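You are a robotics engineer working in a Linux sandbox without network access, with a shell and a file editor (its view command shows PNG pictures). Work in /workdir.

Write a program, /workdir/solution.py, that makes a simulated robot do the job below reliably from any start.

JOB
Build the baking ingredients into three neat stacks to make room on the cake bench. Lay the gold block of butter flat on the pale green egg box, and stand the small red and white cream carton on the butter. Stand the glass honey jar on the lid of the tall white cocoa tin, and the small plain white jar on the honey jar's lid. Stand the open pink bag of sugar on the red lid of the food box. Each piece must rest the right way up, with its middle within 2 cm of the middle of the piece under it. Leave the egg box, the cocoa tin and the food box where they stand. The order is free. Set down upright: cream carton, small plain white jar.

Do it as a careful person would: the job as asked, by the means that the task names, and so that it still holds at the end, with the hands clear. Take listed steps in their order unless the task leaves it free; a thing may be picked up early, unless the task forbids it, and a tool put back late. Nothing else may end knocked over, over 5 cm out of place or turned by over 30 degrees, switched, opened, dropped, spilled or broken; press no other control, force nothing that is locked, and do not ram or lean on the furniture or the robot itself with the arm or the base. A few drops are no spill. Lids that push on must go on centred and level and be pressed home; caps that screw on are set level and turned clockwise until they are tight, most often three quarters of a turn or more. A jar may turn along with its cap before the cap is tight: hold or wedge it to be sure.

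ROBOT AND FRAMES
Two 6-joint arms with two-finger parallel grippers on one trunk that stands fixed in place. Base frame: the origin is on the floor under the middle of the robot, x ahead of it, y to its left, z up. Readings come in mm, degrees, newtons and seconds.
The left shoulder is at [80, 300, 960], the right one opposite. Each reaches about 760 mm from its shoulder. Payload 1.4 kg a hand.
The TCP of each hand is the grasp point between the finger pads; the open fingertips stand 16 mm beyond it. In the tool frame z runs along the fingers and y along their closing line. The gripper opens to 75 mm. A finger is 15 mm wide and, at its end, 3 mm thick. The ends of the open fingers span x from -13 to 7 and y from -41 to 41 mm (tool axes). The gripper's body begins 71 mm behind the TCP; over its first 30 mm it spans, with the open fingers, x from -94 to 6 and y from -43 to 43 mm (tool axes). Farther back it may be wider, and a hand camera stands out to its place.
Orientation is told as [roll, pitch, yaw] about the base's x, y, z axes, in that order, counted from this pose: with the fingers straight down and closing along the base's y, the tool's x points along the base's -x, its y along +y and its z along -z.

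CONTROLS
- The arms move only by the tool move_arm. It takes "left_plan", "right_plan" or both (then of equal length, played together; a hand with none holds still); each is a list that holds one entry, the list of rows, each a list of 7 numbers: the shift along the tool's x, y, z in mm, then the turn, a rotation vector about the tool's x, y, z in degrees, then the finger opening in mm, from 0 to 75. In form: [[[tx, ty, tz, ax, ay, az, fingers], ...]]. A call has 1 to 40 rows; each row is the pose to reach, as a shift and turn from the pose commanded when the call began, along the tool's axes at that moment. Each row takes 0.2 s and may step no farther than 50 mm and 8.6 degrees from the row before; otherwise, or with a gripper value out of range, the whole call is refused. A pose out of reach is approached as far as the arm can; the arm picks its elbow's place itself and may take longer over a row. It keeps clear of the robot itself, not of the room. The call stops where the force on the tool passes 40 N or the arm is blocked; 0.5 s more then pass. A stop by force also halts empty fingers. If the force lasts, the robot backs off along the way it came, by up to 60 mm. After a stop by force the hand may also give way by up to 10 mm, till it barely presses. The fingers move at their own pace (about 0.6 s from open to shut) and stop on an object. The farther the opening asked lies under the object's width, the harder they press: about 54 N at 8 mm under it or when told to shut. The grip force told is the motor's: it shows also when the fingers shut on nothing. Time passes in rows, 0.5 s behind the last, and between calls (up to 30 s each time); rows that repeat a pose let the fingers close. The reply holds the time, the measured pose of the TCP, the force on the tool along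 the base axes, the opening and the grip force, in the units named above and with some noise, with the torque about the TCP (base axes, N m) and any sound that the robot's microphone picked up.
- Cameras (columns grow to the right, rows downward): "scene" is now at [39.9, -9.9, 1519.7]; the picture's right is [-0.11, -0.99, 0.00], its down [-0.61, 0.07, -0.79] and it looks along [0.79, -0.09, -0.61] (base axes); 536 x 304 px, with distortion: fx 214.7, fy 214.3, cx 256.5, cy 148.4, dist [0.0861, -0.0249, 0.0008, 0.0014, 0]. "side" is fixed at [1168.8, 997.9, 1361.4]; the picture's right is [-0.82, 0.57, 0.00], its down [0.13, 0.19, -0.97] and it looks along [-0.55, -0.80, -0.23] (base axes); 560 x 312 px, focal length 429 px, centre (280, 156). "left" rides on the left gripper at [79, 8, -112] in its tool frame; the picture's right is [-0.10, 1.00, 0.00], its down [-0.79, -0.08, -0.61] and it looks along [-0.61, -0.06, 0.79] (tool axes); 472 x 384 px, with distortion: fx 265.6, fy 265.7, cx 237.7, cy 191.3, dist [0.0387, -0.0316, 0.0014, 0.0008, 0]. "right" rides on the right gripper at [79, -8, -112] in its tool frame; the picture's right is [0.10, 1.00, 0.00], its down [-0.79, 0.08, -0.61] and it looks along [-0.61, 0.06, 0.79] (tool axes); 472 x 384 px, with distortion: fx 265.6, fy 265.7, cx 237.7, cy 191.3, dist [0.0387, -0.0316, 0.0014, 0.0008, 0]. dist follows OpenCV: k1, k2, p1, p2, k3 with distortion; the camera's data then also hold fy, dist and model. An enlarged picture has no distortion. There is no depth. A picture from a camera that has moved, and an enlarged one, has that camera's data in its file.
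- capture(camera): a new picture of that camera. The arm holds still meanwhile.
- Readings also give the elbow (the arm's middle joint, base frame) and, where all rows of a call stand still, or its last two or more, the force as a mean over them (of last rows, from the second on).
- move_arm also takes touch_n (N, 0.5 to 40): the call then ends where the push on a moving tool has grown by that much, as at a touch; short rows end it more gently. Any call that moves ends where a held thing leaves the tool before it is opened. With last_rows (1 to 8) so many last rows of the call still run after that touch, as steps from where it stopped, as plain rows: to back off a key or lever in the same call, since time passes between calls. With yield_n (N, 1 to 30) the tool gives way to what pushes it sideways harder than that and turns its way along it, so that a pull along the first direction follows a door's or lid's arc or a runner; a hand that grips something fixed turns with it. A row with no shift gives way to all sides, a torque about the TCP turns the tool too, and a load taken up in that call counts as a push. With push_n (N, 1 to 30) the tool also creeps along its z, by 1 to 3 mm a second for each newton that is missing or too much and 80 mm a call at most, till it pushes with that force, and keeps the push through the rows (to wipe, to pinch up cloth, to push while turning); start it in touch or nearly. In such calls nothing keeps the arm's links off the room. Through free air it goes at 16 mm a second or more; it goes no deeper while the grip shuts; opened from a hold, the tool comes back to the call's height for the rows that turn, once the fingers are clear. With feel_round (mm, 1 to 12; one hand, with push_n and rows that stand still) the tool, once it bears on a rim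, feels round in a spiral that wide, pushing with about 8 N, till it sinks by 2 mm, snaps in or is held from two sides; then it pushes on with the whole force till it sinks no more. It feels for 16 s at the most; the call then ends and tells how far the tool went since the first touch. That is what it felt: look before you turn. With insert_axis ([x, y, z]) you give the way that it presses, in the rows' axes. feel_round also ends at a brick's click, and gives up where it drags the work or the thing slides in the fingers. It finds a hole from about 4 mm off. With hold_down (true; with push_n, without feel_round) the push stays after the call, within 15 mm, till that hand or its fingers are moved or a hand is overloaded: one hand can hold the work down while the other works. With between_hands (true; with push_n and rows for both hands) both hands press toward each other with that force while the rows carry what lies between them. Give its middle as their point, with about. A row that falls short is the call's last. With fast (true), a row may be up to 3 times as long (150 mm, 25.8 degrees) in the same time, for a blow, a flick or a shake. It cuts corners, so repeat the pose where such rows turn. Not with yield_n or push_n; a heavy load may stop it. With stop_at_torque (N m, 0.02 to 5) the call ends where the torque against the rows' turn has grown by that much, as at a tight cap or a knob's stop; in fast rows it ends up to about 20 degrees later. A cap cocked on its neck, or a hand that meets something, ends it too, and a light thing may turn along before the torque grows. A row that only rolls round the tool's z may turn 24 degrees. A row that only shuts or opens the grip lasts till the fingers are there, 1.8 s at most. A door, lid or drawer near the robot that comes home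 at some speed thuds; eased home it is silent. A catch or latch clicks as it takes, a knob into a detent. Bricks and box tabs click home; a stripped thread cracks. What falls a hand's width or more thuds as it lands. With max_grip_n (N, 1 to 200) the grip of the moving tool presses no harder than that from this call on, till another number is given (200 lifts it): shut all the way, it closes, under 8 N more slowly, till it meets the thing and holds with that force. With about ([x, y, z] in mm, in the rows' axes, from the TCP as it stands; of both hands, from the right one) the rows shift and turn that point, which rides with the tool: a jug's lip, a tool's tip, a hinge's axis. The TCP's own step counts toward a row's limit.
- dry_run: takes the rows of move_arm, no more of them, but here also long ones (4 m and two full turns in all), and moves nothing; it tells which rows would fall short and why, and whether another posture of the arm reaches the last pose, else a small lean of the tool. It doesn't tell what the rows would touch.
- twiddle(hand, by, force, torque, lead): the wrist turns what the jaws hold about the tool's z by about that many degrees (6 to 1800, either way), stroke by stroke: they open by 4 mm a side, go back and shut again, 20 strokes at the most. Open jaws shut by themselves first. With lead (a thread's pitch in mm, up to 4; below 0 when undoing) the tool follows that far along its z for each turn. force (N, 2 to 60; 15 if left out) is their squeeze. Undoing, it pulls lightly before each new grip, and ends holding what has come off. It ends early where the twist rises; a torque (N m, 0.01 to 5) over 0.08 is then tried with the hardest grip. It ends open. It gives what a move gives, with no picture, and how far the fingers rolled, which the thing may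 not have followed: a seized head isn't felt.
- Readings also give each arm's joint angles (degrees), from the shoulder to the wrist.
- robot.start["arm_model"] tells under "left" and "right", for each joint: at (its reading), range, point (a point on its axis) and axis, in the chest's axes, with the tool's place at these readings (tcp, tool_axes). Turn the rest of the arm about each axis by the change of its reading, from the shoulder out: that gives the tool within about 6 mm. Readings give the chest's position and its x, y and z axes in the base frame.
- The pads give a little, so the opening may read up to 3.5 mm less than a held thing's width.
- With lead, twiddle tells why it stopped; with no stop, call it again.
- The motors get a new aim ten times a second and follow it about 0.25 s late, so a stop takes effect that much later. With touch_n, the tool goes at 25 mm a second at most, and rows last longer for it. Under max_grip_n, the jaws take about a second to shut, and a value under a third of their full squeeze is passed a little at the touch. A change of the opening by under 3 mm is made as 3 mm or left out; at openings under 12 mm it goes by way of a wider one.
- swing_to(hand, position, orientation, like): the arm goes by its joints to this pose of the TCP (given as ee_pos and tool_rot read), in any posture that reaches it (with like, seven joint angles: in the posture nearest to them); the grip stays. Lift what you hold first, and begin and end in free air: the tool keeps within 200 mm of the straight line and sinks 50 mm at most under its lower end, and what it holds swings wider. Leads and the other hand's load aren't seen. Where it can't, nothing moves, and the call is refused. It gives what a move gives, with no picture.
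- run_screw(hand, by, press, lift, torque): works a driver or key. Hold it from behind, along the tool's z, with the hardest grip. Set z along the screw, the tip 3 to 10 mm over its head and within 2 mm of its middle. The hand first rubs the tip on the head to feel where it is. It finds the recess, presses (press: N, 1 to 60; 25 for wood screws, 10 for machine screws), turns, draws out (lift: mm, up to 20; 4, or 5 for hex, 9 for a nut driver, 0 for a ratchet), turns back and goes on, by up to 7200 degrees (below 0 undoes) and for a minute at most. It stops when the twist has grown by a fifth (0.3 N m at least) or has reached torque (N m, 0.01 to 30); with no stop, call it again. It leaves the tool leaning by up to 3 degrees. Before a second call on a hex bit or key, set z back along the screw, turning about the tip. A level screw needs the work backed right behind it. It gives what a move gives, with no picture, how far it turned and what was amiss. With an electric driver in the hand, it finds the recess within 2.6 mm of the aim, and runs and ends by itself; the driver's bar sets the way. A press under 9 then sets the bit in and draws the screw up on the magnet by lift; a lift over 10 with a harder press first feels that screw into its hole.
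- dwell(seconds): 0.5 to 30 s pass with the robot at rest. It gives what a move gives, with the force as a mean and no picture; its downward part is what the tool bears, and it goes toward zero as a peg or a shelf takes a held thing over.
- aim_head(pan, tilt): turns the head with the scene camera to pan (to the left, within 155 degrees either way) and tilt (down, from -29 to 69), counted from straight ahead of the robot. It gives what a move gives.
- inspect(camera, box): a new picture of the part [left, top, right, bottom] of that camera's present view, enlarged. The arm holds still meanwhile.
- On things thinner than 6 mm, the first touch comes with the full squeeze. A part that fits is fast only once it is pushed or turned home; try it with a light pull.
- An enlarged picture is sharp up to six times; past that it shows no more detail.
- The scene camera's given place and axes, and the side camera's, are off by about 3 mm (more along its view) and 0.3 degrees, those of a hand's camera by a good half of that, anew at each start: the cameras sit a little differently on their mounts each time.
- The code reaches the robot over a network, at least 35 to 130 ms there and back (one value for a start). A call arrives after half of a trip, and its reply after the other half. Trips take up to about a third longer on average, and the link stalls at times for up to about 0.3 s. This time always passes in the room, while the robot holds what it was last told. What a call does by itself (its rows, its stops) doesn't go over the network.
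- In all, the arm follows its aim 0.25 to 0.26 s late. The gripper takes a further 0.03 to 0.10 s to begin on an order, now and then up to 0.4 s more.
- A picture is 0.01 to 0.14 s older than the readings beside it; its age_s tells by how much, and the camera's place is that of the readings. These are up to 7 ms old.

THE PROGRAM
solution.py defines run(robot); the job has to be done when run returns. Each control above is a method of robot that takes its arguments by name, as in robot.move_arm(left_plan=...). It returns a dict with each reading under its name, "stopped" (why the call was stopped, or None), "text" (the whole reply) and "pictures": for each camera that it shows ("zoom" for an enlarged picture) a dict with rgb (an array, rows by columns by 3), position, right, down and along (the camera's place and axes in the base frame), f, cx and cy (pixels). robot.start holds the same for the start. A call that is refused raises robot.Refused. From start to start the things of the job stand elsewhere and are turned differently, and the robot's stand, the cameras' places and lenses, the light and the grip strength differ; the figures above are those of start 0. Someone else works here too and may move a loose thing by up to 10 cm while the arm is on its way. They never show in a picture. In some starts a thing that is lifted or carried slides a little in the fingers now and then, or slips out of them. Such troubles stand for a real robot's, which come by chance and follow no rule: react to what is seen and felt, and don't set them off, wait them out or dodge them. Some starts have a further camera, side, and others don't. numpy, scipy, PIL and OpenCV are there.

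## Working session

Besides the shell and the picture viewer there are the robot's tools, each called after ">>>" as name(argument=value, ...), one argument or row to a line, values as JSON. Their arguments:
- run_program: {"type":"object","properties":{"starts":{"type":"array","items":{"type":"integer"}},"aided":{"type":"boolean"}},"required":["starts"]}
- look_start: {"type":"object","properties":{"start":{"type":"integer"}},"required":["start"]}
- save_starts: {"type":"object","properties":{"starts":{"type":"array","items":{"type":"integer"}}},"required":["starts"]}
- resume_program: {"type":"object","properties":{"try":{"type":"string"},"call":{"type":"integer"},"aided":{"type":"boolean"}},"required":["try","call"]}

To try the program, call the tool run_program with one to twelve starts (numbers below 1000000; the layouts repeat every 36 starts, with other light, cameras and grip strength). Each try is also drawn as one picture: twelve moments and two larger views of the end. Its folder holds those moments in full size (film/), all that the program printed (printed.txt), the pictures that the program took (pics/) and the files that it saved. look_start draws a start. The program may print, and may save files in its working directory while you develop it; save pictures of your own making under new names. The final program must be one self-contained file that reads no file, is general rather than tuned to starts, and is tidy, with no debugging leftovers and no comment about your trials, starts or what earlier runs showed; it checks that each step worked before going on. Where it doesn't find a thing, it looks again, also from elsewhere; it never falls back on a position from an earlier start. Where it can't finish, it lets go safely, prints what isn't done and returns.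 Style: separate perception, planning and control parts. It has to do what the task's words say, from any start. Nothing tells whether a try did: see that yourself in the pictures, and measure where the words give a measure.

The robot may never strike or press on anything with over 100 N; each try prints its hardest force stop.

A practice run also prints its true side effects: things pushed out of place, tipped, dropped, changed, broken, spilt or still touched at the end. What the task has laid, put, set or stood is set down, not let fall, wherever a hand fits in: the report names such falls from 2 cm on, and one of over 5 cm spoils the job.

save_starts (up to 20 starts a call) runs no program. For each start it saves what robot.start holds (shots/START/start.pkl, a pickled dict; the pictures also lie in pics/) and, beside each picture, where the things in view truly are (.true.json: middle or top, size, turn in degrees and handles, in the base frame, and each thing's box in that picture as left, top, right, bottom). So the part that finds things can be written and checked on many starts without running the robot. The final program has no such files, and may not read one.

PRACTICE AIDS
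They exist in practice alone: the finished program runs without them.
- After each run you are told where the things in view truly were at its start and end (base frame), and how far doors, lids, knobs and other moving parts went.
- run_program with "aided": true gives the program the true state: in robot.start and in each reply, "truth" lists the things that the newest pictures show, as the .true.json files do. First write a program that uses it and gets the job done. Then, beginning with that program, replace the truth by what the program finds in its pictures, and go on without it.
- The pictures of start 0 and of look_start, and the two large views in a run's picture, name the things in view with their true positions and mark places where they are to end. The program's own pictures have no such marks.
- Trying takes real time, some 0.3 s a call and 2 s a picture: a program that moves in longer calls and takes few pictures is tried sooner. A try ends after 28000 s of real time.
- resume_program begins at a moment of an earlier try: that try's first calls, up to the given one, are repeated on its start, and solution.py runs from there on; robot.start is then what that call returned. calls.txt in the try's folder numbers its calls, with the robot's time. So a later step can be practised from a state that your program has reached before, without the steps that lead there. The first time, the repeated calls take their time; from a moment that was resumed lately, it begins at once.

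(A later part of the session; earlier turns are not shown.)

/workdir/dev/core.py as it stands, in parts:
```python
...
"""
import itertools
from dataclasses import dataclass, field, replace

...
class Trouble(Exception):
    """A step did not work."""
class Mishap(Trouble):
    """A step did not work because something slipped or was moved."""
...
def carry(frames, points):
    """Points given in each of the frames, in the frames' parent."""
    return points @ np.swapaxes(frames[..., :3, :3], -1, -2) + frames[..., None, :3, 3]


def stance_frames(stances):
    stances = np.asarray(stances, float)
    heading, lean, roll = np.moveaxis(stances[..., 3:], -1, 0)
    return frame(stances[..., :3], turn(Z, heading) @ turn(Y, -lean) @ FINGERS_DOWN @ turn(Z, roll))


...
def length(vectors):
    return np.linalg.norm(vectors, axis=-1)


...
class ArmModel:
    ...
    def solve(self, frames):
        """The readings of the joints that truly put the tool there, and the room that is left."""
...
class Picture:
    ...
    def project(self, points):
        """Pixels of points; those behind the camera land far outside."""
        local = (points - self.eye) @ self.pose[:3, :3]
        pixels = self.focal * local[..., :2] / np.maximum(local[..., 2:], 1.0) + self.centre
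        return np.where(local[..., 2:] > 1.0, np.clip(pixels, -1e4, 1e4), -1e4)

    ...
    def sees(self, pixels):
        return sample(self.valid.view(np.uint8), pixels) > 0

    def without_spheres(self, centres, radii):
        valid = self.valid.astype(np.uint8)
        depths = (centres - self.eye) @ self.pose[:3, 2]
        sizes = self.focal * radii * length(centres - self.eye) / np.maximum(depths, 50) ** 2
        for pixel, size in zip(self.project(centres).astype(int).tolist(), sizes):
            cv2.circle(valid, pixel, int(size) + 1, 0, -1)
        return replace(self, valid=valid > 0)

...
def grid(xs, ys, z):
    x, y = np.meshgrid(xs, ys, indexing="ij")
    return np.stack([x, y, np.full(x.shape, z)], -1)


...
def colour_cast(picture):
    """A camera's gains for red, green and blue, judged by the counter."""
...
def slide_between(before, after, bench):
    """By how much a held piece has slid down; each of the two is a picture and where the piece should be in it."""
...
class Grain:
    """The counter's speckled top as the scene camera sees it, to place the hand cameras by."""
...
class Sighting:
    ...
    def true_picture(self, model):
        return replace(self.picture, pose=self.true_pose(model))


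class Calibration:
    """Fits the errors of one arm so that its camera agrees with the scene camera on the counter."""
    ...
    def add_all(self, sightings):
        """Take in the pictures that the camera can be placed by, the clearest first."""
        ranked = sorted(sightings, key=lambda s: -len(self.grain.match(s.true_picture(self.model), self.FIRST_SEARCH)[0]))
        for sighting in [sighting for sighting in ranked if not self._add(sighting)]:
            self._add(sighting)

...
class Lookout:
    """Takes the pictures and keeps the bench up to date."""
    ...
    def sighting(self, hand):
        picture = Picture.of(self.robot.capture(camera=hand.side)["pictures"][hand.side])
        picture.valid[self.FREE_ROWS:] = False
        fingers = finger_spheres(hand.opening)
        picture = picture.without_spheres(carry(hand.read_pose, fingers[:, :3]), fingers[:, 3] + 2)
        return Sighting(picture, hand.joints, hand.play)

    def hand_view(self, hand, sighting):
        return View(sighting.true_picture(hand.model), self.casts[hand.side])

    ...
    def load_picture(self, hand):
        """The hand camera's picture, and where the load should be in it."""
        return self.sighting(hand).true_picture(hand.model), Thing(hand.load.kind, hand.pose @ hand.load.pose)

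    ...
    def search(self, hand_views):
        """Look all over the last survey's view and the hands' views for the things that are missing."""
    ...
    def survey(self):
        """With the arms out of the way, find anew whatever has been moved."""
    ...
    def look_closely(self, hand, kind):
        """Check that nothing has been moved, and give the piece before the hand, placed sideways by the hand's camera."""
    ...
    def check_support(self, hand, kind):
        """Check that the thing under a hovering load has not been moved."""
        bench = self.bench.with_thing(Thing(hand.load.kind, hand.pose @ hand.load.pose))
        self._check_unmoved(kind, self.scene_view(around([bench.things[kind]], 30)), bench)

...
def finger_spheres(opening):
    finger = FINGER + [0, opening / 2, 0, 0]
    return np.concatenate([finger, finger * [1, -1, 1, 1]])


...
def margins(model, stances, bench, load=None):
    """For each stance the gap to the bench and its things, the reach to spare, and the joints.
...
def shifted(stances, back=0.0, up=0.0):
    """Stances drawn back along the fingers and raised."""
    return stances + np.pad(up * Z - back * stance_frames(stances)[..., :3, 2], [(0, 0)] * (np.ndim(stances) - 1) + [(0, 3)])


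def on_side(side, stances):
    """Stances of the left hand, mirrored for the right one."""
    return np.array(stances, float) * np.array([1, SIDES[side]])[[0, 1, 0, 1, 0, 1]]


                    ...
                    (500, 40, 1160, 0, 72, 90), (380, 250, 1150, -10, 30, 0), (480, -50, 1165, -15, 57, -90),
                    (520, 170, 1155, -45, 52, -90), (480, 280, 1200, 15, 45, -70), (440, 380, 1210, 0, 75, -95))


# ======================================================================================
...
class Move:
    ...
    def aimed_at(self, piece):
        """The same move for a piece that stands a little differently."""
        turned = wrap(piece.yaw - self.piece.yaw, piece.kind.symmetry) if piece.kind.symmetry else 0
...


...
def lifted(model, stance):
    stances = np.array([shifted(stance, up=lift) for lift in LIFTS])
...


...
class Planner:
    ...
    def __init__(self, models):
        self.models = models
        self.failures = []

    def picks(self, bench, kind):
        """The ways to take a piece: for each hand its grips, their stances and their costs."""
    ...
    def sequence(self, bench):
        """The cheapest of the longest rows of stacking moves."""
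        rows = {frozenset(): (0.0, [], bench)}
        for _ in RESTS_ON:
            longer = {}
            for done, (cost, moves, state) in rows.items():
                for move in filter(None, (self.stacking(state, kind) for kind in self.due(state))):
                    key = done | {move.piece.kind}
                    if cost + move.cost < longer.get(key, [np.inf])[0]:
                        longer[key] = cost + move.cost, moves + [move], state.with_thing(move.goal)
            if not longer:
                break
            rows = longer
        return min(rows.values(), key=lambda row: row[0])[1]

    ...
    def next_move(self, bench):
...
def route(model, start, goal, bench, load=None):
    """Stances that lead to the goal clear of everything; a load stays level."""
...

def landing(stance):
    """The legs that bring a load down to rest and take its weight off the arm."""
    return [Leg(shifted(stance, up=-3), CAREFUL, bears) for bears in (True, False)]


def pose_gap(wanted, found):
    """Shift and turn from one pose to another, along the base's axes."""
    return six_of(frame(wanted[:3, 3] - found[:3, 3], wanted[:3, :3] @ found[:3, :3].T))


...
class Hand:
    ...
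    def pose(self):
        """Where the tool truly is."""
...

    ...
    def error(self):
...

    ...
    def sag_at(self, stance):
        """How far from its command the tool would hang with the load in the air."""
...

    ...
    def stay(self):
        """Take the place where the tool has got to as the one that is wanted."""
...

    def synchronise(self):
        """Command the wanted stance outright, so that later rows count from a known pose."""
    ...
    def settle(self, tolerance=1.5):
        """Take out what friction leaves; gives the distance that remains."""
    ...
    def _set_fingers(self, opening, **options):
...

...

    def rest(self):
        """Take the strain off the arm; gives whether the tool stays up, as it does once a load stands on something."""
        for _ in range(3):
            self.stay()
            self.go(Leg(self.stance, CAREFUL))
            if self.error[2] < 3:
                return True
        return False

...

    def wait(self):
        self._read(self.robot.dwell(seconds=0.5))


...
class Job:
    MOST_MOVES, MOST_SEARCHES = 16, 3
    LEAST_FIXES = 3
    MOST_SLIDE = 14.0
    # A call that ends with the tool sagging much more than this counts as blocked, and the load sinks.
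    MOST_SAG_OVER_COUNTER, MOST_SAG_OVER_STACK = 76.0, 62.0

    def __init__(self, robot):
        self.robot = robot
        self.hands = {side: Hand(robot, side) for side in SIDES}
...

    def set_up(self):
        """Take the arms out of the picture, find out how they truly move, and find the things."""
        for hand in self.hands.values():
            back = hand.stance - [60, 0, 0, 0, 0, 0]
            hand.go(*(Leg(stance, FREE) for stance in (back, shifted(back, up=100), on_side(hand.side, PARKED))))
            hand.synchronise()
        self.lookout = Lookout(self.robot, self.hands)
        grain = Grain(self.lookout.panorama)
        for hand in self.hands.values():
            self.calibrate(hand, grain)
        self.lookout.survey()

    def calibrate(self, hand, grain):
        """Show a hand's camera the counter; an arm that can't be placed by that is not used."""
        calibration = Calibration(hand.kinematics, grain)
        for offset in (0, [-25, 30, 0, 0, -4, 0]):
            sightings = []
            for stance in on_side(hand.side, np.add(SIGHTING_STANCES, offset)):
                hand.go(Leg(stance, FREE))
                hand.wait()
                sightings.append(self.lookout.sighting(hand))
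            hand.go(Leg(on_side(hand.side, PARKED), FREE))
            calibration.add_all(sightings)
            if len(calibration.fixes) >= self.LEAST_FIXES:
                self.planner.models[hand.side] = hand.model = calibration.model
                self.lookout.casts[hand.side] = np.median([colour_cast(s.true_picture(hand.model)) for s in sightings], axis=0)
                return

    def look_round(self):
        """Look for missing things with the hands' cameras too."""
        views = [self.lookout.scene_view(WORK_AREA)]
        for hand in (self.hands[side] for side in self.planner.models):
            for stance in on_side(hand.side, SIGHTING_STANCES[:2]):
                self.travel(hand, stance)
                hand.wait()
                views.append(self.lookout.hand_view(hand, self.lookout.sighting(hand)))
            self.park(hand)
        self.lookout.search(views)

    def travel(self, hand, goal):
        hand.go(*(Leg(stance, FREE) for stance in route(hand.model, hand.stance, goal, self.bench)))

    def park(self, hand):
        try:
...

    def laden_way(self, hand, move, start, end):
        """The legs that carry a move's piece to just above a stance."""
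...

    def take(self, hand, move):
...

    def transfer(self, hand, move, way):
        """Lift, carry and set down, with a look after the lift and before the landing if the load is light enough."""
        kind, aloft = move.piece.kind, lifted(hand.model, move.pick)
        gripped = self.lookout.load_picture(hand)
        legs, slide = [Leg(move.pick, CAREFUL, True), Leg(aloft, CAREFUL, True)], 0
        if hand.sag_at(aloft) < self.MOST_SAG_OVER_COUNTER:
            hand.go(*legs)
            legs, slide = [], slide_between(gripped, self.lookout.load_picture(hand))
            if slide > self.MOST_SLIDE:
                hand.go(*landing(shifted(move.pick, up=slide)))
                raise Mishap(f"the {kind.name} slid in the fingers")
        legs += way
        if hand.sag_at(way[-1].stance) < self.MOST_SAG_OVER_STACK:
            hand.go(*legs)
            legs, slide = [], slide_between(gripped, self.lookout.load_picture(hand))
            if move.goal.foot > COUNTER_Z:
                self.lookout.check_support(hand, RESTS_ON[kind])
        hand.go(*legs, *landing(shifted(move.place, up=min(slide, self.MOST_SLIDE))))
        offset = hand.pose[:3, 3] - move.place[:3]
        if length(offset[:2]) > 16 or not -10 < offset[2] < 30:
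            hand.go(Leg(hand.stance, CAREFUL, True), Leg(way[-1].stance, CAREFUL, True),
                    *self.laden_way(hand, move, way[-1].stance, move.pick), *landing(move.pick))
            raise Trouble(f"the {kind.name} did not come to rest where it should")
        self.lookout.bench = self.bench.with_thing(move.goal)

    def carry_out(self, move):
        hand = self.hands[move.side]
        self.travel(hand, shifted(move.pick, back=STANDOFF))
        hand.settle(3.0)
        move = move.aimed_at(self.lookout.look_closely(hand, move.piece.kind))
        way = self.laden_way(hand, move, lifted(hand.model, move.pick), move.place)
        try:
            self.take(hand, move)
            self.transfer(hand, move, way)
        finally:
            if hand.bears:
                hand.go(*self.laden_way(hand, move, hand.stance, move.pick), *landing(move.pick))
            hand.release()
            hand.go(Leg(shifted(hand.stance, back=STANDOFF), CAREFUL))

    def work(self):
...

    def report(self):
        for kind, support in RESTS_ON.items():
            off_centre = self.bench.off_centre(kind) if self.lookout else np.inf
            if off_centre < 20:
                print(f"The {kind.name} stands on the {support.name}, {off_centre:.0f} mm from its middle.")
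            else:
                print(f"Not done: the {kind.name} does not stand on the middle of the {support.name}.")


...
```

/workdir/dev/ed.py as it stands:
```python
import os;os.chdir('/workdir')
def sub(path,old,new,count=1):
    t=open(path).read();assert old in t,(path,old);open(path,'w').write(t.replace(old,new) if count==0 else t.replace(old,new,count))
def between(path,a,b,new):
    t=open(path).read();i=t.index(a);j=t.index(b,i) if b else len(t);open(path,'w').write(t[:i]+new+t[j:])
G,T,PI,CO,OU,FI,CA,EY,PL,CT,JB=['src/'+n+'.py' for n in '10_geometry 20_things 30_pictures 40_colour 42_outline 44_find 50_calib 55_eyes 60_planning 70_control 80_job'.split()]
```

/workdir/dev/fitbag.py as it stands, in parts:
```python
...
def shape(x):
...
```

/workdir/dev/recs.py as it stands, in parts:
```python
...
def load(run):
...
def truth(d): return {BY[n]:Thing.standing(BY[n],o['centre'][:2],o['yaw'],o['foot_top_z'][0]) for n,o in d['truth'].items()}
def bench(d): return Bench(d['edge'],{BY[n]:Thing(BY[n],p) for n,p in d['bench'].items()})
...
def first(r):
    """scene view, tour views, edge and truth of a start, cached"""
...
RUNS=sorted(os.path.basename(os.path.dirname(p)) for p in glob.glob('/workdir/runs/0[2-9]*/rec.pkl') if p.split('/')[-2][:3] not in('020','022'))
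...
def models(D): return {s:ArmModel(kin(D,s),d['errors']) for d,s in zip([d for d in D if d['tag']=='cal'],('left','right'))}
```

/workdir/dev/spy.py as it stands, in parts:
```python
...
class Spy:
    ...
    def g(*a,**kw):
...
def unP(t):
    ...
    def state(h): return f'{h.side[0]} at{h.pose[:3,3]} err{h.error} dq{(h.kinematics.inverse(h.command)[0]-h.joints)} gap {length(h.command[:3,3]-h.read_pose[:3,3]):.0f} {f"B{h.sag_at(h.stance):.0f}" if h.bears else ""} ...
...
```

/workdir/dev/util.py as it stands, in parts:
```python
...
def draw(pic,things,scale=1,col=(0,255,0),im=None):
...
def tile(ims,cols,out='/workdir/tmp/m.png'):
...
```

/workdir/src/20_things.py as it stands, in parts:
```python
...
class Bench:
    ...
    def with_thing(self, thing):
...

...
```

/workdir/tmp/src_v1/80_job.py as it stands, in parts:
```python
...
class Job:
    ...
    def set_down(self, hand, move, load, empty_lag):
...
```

```bash
cd /workdir/dev; export OMP_NUM_THREADS=1; python3 - <<'E'
from ed import *
between(JB,'    def set_up(self)','    def travel(','''    def set_up(self):
        """Take the arms out of the picture, find out how they truly move, and find the things."""
        for hand in self.hands.values():
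            back = hand.stance - [60, 0, 0, 0, 0, 0]
            hand.go(*(Leg(stance, FREE) for stance in (back, shifted(back, up=100), on_side(hand.side, PARKED))))
            hand.synchronise()
        self.lookout = Lookout(self.robot, self.hands)
        grain = Grain(self.lookout.last_view.picture)
        self.lookout.search([view for hand in self.hands.values() for view in self.calibrate(hand, grain)])
        self.lookout.survey()

    def calibrate(self, hand, grain):
        """Show a hand's camera the counter, and give its views; an arm that can't be placed by them is not used."""
        calibration = Calibration(hand.kinematics, grain)
        for offset in (0, [-25, 30, 0, 0, -4, 0]):
            sightings = []
            for stance in on_side(hand.side, np.add(SIGHTING_STANCES, offset)):
                hand.go(Leg(stance, FREE))
                hand.wait()
                sightings.append(self.lookout.sighting(hand))
            hand.go(Leg(on_side(hand.side, PARKED), FREE))
            calibration.add_all(sightings)
            if len(calibration.fixes) >= self.LEAST_FIXES:
                self.planner.models[hand.side] = hand.model = calibration.model
                self.lookout.casts[hand.side] = np.median([colour_cast(s.true_picture(hand.model)) for s in sightings], axis=0)
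                return [self.lookout.hand_view(hand, sighting) for sighting in sightings]
        return []

    def look_round(self):
        """Look for missing things with the hands' cameras too, from before the counter."""
        views = []
        for hand in (self.hands[side] for side in self.planner.models):
            for stance in on_side(hand.side, LOOKING_STANCES):
                with contextlib.suppress(Trouble):
                    self.travel(hand, stance)
                    hand.wait()
                    views.append(self.lookout.hand_view(hand, self.lookout.sighting(hand)))
            self.park(hand)
        self.lookout.survey()
        self.lookout.search(views)

''')
between(JB,'    def transfer(self','    def report(','''    def transfer(self, hand, move, way):
        """Lift, carry and set down, with a look after the lift and before the landing if the load is light enough."""
        kind, aloft = move.piece.kind, lifted(hand.model, move.pick)
        gripped = self.lookout.load_picture(hand)
        legs, slide = [Leg(move.pick, CAREFUL, True), Leg(aloft, CAREFUL, True)], 0
        if hand.sag_at(aloft) < self.MOST_SAG_OVER_COUNTER:
            hand.go(*legs)
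            legs, slide = [], slide_between(gripped, self.lookout.load_picture(hand), self.bench)
            if slide > self.MOST_SLIDE:
                hand.set_down([], shifted(move.pick, up=slide))
                raise Mishap(f"the {kind.name} slid in the fingers")
        legs += way
        if hand.sag_at(way[-1].stance) < self.MOST_SAG_OVER_STACK:
            hand.go(*legs)
            legs, slide = [], slide_between(gripped, self.lookout.load_picture(hand), self.bench)
            if move.goal.foot > COUNTER_Z:
                self.lookout.check_support(hand, RESTS_ON[kind])
        stands = hand.set_down(legs, shifted(move.place, up=min(slide, self.MOST_SLIDE)))
        offset = hand.pose[:3, 3] - move.place[:3]
        if not (stands and length(offset[:2]) < 16 and -10 < offset[2] < 30):
            legs = [Leg(hand.stance, CAREFUL, True), Leg(way[-1].stance, CAREFUL, True)]
            hand.set_down(legs + self.laden_way(hand, move, way[-1].stance, move.pick), move.pick)
            raise Trouble(f"the {kind.name} did not come to rest where it should")
        self.lookout.bench = self.bench.with_thing(move.goal)

    def carry_out(self, move):
        """Make one move; if it goes wrong with the piece in the air, the piece is put back."""
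        hand = self.hands[move.side]
        self.travel(hand, shifted(move.pick, back=STANDOFF))
        hand.settle(3.0)
        move = move.aimed_at(self.lookout.look_closely(hand, move.piece.kind))
        way = self.laden_way(hand, move, lifted(hand.model, move.pick), move.place)
        try:
            self.take(hand, move)
            self.transfer(hand, move, way)
        except Trouble:
            if hand.bears:
                hand.set_down(self.laden_way(hand, move, hand.stance, move.pick), move.pick)
            raise
        finally:
            hand.release()
            hand.go(Leg(shifted(hand.stance, back=STANDOFF), CAREFUL))

    def work(self):
        self.set_up()
        searches = 0
        for _ in range(self.MOST_MOVES):
            if self.bench.missing and searches < self.MOST_SEARCHES:
                searches += 1
                self.look_round()
            move = self.planner.next_move(self.bench)
            if move is None:
                return
            try:
                self.carry_out(move)
            except Trouble as trouble:
                print(f"Trying again: {trouble}.")
                self.planner.note_setback(move, by_chance=isinstance(trouble, Mishap))
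            self.park(self.hands[move.side])
            self.lookout.survey()

''')
sub(JB,'MOST_MOVES, MOST_SEARCHES = 16, 3','MOST_MOVES, MOST_SEARCHES = 20, 4')
sub(G,'import itertools\n','import contextlib\nimport itertools\n')
between(CT,'def landing(','def pose_gap','')
between(CT,'    def rest(self)','    def wait','''    def set_down(self, legs, stance):
        """Carry the load along the legs and land it; gives whether it has come to stand on something."""
        self.go(*legs, *(Leg(shifted(stance, up=-3), CAREFUL, bears) for bears in (True, False)))
        return self._rest()

    def _rest(self):
        """Take the strain off the arm; gives whether the tool stays up, which it can't with a load that hangs free."""
        for _ in range(3):
            self.stay()
            self.go(Leg(self.stance, CAREFUL))
            if self.error[2] < 3:
                return True
        return False

    def release(self):
        """Open the fingers; a load that still hangs in them is let down first."""
        if self.bears:
            with contextlib.suppress(Trouble):
                self._rest()
        self._set_fingers(WIDE_OPEN)
        self.load, self.bears = None, False
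        self.stay()

''')
sub(PL,'''        self.failures = []

''','''        self.setbacks, self.failures = [], []

    def note_setback(self, move, by_chance):
        """A piece that gives trouble is left till later; a grip that does so is avoided."""
        self.setbacks.append(move.piece.kind)
        if not by_chance or self.setbacks.count(move.piece.kind) > 2:
            self.failures.append(move)

''')
sub(PL,'''                    if cost + move.cost < longer.get(key, [np.inf])[0]:
                        longer[key] = cost + move.cost, moves + [move], state.with_thing(move.goal)
''','''                    total = cost + move.cost - len(moves) * max(self.setbacks.count(move.piece.kind) - 1, 0)
                    if total < longer.get(key, [np.inf])[0]:
                        longer[key] = total, moves + [move], state.with_thing(move.goal)
''')
sub(PL,'''(440, 380, 1210, 0, 75, -95))
''','''(440, 380, 1210, 0, 75, -95))
LOOKING_STANCES = ((300, 380, 1130, -15, 15, 0), (310, 200, 1150, 0, 15, 0), (320, 60, 1130, -20, 20, 0))
''')
E
cat > t13.py <<'E'
from recs import *
for r in RUNS[-10:]:
    D=load(r);S=[d for d in D if d['tag']=='scene'];M=models(D);line=r
    for d in (S[1] if len(S)>1 else S[0],S[-1]):
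        B=bench(d)
        for side,m in M.items():
            cur=on_side(side,PARKED);line+=' |'
            for st in list(on_side(side,LOOKING_STANCES))+[cur]:
                try: w=route(m,cur,st,B);cur=st;g,room,_=margins(m,st[None],B);line+=f' {len(w)}:{g[0]:.0f}/{room[0]:.0f}'
                except Trouble: line+=' X'
    print(line)
# what the cameras would show
D=load('023_start38');d=[d for d in D if d['tag']=='hand'][0];T=truth([d for d in D if d['tag']=='scene'][0]);p=spy.unP(d['pic']);cam=np.linalg.inv(d['pose'])@p.pose
ims=[]
for side in SIDES:
    c=cam.copy()
    if side!=d['side']: F=np.diag([1,-1,1,1.]);c=F@cam@np.diag([-1,1,1,1.])
    for st in on_side(side,LOOKING_STANCES):
        q=replace(p,pose=stance_frames(st)@c,rgb=p.rgb*0+60,valid=np.ones_like(p.valid));fs=finger_spheres(75);q=q.without_spheres(carry(stance_frames(st),fs[:,:3]),fs[:,3]+2);q.rgb[~q.valid]=0
        ims.append(draw(q,list(T.values()))[:275])
tile(ims,3)
E
timeout 300 python3 t13.py
```

```text
023_start16 | X X X 1:317/32 | X X X 1:313/31 | X X X 1:317/32 | X X X 1:313/31
023_start18 | X X X 1:313/32 | X X X 1:305/39 | X X X 1:313/32 | X X X 1:305/39
023_start36 | X X X 1:307/27 | X X X 1:307/31 | X X X 1:307/27 | X X X 1:307/31
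023_start37 | X X X 1:230/27 | X X X 1:230/25 | X X X 1:230/27 | X X X 1:230/25
023_start38 | X X X 1:276/34 | X X X 1:271/29 | X X X 1:276/34 | X X X 1:271/29
023_start39 | X X X 1:274/18 | X X X 1:274/35 | X X X 1:274/18 | X X X 1:274/35
023_start42 | X X X 1:310/34 | X X X 1:310/25 | X X X 1:310/34 | X X X 1:310/25
023_start47 | X X X 1:314/32 | X X X 1:314/35 | X X X 1:314/32 | X X X 1:314/35
023_start5 | X X X 1:269/22 | X X X 1:269/23 | X X X 1:269/22 | X X X 1:269/23
023_start9 | X X X 1:313/23 | X X X 1:313/24 | X X X 1:313/23 | X X X 1:313/24
```

View /workdir/tmp/m.png

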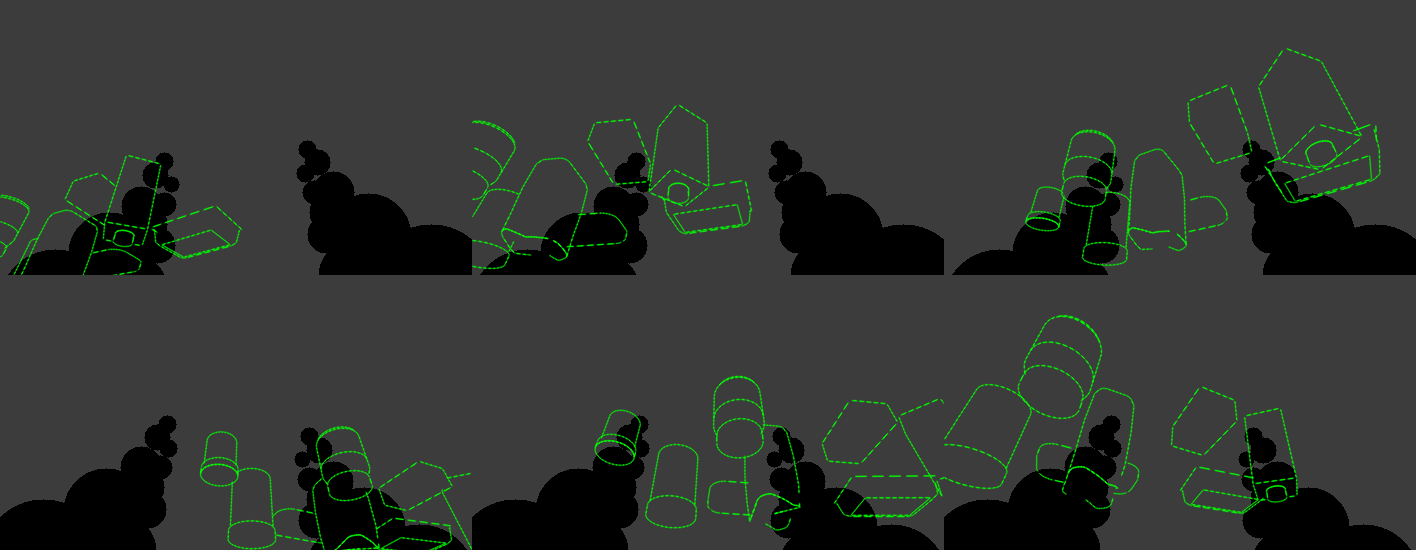

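```bash
cd /workdir/dev; export OMP_NUM_THREADS=1; cat > t14.py <<'E'
from recs import *
D=load('023_start38');M=models(D);m=M['left']
d=[d for d in D if d['tag']=='hand' and d['side']=='left'][0];p=spy.unP(d['pic']);cam=np.linalg.inv(d['pose'])@p.pose
fs=finger_spheres(75);q0=replace(p,pose=cam,valid=np.ones_like(p.valid));q0.valid[275:]=False;q0=q0.without_spheres(fs[:,:3],fs[:,3]+2)
P=grid(np.arange(420,760,20),np.arange(-400,400,20),COUNTER_Z+40).reshape(-1,3)
S=np.array(list(itertools.product((260,300,330),range(-20,421,40),(1100,1150,1200,1250),range(-45,31,15),range(25,61,5),(0,))),float)
F=stance_frames(S);j,room=m.solve(F);ok=room>30;S,F=S[ok],F[ok];print(len(S))
cov=np.array([q0.sees(q0.project(carry(np.linalg.inv(f),P)))*np.clip(420/length(P-(f@cam)[:3,3]),0,1)**2 for f in F])
n=len(np.arange(-400,400,20));mir=lambda c:c.reshape(c.shape[:-1]+(-1,n))[...,::-1].reshape(c.shape)
tot=np.zeros(len(P))
for i in range(3):
    sc=np.sqrt(tot+cov+mir(cov)).sum(-1);b=np.argmax(sc);tot+=cov[b]+mir(cov[b]);print(S[b],room[ok][b],cov[b].mean(),np.percentile(tot,[5,25,50]))
E
timeout 300 python3 t14.py
```

```text
2413
[ 330.  180. 1100.  -15.   40.    0.] 88.50796162817785 0.6221375990795706 [0.6 1.  1.3]
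[ 330.  180. 1100.  -15.   45.    0.] 106.15150779533596 0.6280866862726738 [1.2 2.  2.5]
[ 330.  220. 1100.  -15.   40.    0.] 87.22235992898193 0.5989129181768607 [2.  3.  3.6]
```

```bash
cd /workdir/dev; export OMP_NUM_THREADS=1; python3 - <<'E'
from ed import *
between(PL,'LOOKING_STANCES =','\n','LOOKING_STANCES = ((330, 360, 1110, -25, 42, 0), (320, 190, 1120, -10, 40, 0), (330, 40, 1130, -30, 45, 0))')
E
timeout 300 python3 t13.py | cut -c1-200 | head -4
```

```text
023_start16 | 1:195/51 1:185/67 1:159/82 1:317/32 | 1:221/45 1:194/67 1:143/88 1:313/31 | 1:224/51 1:243/67 1:238/82 1:317/32 | 1:221/45 1:241/67 1:238/88 1:313/31
023_start18 | 1:176/51 1:167/69 1:181/83 1:313/32 | 1:216/55 1:175/74 1:169/83 1:305/39 | 1:220/51 1:203/69 1:166/83 1:313/32 | 1:216/55 1:236/74 1:223/83 1:305/39
023_start36 | 1:203/48 1:190/65 1:179/82 1:307/27 | 1:217/48 1:165/68 1:134/85 1:307/31 | 1:203/48 1:190/65 1:178/82 1:307/27 | 1:217/48 1:236/68 1:208/85 1:307/31
023_start37 | 1:120/43 1:104/64 1:108/83 1:230/27 | 1:175/47 1:110/63 1:74/80 2:230/25 | 1:185/43 1:173/64 1:151/83 1:230/27 | 1:173/47 1:199/63 1:196/80 2:230/25
```

View /workdir/tmp/m.png

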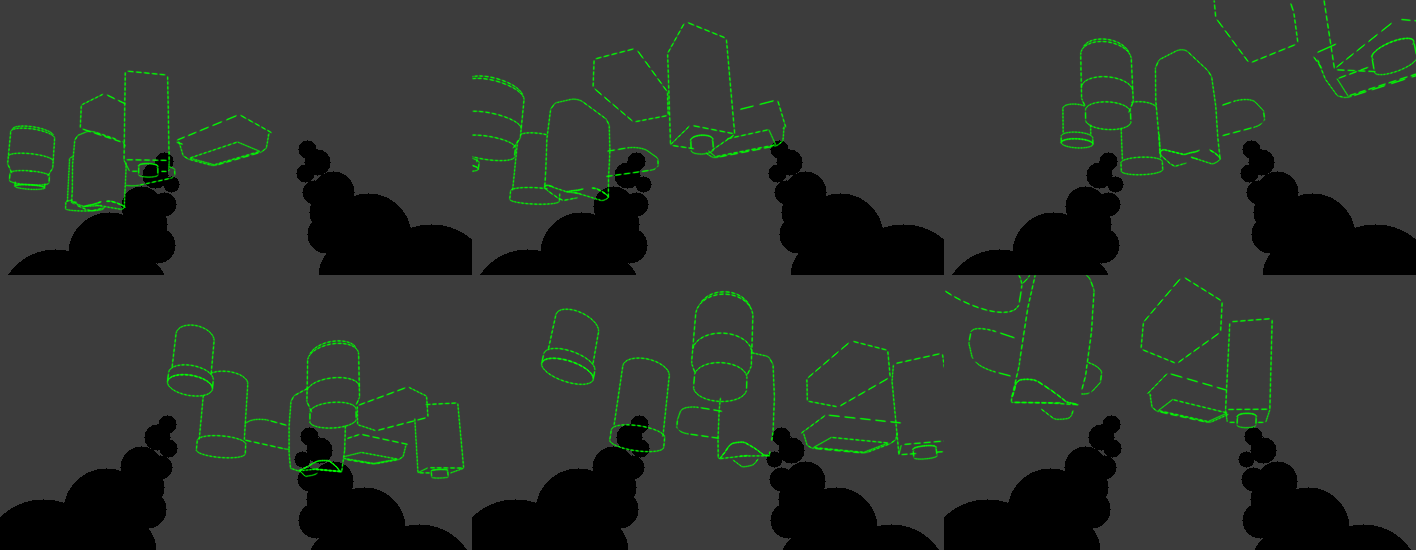

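```bash
cd /workdir && ls && ls dev src && wc -l src/*.py && cat dev/spy.py
```

```text
dev
pics
runs
shots
solution.py
src
start0
tmp
dev:
__pycache__
both.sh
build.py
calib1.py
calib2.py
calib3.py
core.py
design.py
ed.py
exp.py
exp2.py
fast.py
fitbag.py
kin.py
mkbag.py
mkfit.py
mkmodels.py
mkviews.py
mock.py
mock2.py
mont.py
recs.py
spy.py
t1.py
t10.py
t11.py
t12.py
t13.py
t14.py
t2.py
t3.py
t4.py
t5.py
t6.py
t7.py
t8.py
t9.py
tarm.py
tarm2.py
tarm3.py
tbag.py
tbag2.py
tbag3.py
tbias.py
tcal.py
tcol.py
tcol2.py
tcrop.py
tdbg.py
tedge.py
tend.py
tfind.py
thold.py
thold2.py
tlat.py
tlat2.py
tmask.py
tplan.py
tplan2.py
tplay.py
tplay2.py
tplay3.py
tpnp.py
tre.py
treach.py
tscene.py
tshape.py
tshape2.py
tsm.py
tsug.py
tsug2.py
twide.py
twide2.py
twide3.py
twide4.py
util.py
xlib.py

src:
10_geometry.py
20_things.py
30_pictures.py
40_colour.py
42_outline.py
44_find.py
50_calib.py
55_eyes.py
60_planning.py
70_control.py
80_job.py
  194 src/10_geometry.py
  190 src/20_things.py
   98 src/30_pictures.py
   59 src/40_colour.py
  138 src/42_outline.py
  143 src/44_find.py
  114 src/50_calib.py
  164 src/55_eyes.py
  301 src/60_planning.py
  222 src/70_control.py
  164 src/80_job.py
 1787 total
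"""Dev-only logging round the program in core.py."""
import sys,pickle,time,json,traceback,warnings; sys.path.insert(0,'/workdir/dev')
import core
from core import *
from xlib import watchdog
warnings.simplefilter('ignore')
np.set_printoptions(linewidth=220,suppress=True,precision=1)
NAMES={'butter pack':BUTTER,'egg box':EGG_BOX,'light cream carton':CARTON,'honey jar':HONEY_JAR,'small jar':SMALL_JAR,'bag of sugar':SUGAR,'cocoa tin':COCOA_TIN,'food box':FOOD_BOX}
class Spy:
    def __init__(s,robot):
        s.r=robot;s.start=robot.start;s.Refused=robot.Refused;s.truth={};s.t=0;s.n=0;s.last=robot.start;s.note(robot.start);s.rec=[]
    def note(s,r):
        s.t=r.get('time_s',s.t)
        if 'left_ee_pos' in r: s.last=r
        T={NAMES[o['name']]:o for o in r.get('truth') or [] if o['name'] in NAMES}
        for o in r.get('truth') or []:
            k,h=(FOOD_BOX,68) if o['name']=='lid' and o['size'][0]>160 else (SMALL_JAR,70) if o['name']=='jar lid' else (COCOA_TIN,129) if o['name']=='lid' and 80<o['size'][0]<95 else (None,0)
            if k and k not in T: z=o['foot_top_z'][1];T[k]=dict(o,centre=[*o['centre'][:2],z-h/2-2],foot_top_z=[z-h,z])
        for k,o in T.items():
            old=s.truth.get(k);s.truth[k]=o
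            if old and (length(np.subtract(old['centre'],o['centre']))>2.5 or abs(old['tilt']-o['tilt'])>1):
                print(f'      truth {k.name}: {old["centre"]} -> {o["centre"]} foot {o["foot_top_z"][0]} yaw {o["yaw"]} tilt {o["tilt"]}')
    def __getattr__(s,name):
        f=getattr(s.r,name)
        def call(**kw):
            try: r=f(**kw)
            except s.Refused as e: print('      ! refused',name,e);raise
            s.n+=1;s.note(r)
            for k in r:
                if 'reach' in k or 'sound' in k or 'heard' in k: print('      !',k,r[k])
            if r.get('stopped'): print('      ! stopped',r['stopped'])
            return r
        return call
def true_thing(spy,k):
    o=spy.truth.get(k)
    return o and Thing.standing(k,o['centre'][:2],o['yaw'],o['foot_top_z'][0])
def wrap_method(cls,name,before=None,after=None):
    f=getattr(cls,name)
    def g(*a,**kw):
        if before: before(*a,**kw)
        r=f(*a,**kw)
        if after: after(r,*a,**kw)
        return r
    setattr(cls,name,g)
def say(m): return m and f'{m.piece.kind.name}:{m.side} grip{m.grip} pick{m.pick[:4]} place{m.place[:4]} cost {m.cost:.1f}'+('' if m.goal.foot>915 else ' PARK')
P=lambda p:(cv2.imencode('.png',p.rgb)[1],p.pose,p.focal,p.centre,np.packbits(p.valid))
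def unP(t):
    rgb=cv2.imdecode(t[0],1);return Picture(rgb,t[1],t[2],t[3],np.unpackbits(t[4])[:rgb.shape[0]*rgb.shape[1]].reshape(rgb.shape[:2])>0)
def run(robot,verbose=True,seconds=5000):
    sys.stdout=open('log.txt','w',buffering=1);watchdog(seconds);spy=Spy(robot);T=lambda:f'[{spy.t:6.1f} #{spy.n}]'
    def state(h): return f'{h.side[0]} at{h.pose[:3,3]} err{h.error} dq{(h.kinematics.inverse(h.command)[0]-h.joints)} gap {length(h.command[:3,3]-h.read_pose[:3,3]):.0f} {f"B{h.sag_at(h.stance):.0f}" if h.bears else ""} open {h.opening} f{np.array(spy.last[h.side+"_wrist_force"])}'
    if verbose: wrap_method(Hand,'go',after=lambda r,h,*l:print(T(),'  go',len(l),l[-1].pace,state(h)))
    wrap_method(Hand,'settle',after=lambda r,h,*a:print(T(),f' settled {r:.1f} F',h.friction*10,'b',h.bias*10))
    wrap_method(Hand,'_set_fingers',after=lambda r,h,*a,**k:print(T(),' fingers',a,k,state(h),spy.last[h.side+'_grasp_force']))
    wrap_method(Planner,'next_move',after=lambda r,*a:print(T(),'MOVE',say(r)))
    wrap_method(Calibration,'add_all',after=lambda r,c,s:(print(T(),'CAL',len(c.fixes),c.errors[[0,1,2,3,4,5,12,13,14,15,16]]),record('cal',None,errors=c.errors,sight=[(P(x.picture),x.joints,x.play) for x in s])))
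    def record(tag,L,**more):
        d=dict(tag=tag,n=spy.n,truth={k.name:o for k,o in spy.truth.items()},**more)
        if L: d.update(casts=dict(L.casts),edge=L.bench.edge,bench={k.name:t.pose for k,t in L.bench.things.items()},beliefs={k.name:b for k,b in L.beliefs.items()})
        pickle.dump(d,REC);REC.flush()
    REC=open('rec.pkl','wb')
    wrap_method(Lookout,'__init__',after=lambda r,L,*a:record('pano',L,pic=P(L.panorama),model=spy.start['arm_model'],chest=(spy.start['chest position'],spy.start['chest axes'])))
    wrap_method(Lookout,'scene_view',after=lambda r,L,*a:record('scene',L,pic=P(r.picture),why=sys._getframe(2).f_code.co_name,held=[(h.load.kind.name,h.pose@h.load.pose) for h in L.hands.values() if h.load is not None]))
    wrap_method(Lookout,'hand_view',after=lambda r,L,h,s:record('hand',L,pic=P(r.picture),side=h.side,pose=h.pose,joints=s.joints,play=s.play,read=s.picture.pose))
    wrap_method(Lookout,'load_picture',after=lambda r,L,h:record('load',L,pic=P(r[0]),kind=r[1].kind.name,held=r[1].pose,side=h.side,pose=h.pose,bears=h.bears))
    def off(t):
        tt=true_thing(spy,t.kind);k=t.kind
        return f'{t.pose[:3,3]-tt.pose[:3,3]}'+(f'{wrap(t.yaw-tt.yaw,k.symmetry):.0f}d' if k.symmetry else '') if tt else f'@{t.pose[:3,3]}'
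    F=[]
    wrap_method(Lookout,'_follow',after=lambda r,L,k,v,b:F.append(f'{k.name[:5]} {r[1]:.2f} {off(r[0])}'))
    def flush(tag): print(T(),tag,' | '.join(F));F.clear()
    wrap_method(Lookout,'search',before=lambda L,v:(F and flush('SURVEY'),setattr(L,'was',L.bench.missing)),after=lambda r,L,v:L.was and print(T(),'SEARCH',' | '.join(f'{k.name[:5]} {L.beliefs[k]:.2f} {off(L.bench.things[k])}' if k in L.bench.things else f'{k.name[:5]} LOST' for k in L.was)))
    Q=[];wrap_method(core,'fit_outline',after=lambda r,*a:Q.append(r[1]))
    wrap_method(Lookout,'look_closely',after=lambda r,L,h,k:(flush('REVIEW'),print(T(),'CLOSE',k.name,h.side,off(r),f'lat {(r.middle-L.bench.things[k].middle)@h.pose[:3,1]:.1f} edges {Q[-1]:.2f}')))
    wrap_method(Lookout,'check_support',after=lambda r,*a:flush('SUPPORT'))
    def slid(r,b,a):
        tb=true_thing(spy,a[1].kind);print(T(),'SLIDE',a[1].kind.name,r,*(('true foot-held',round(tb.foot-a[1].foot,1),'tilt',spy.truth[tb.kind]['tilt']) if tb else ()))
    wrap_method(core,'slide_between',after=slid)
    if HOOK: HOOK(spy)
    try: core.run(spy)
    except Exception: traceback.print_exc(file=sys.stdout)
    print(T(),'END cpu',time.process_time())
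HOOK=None
```

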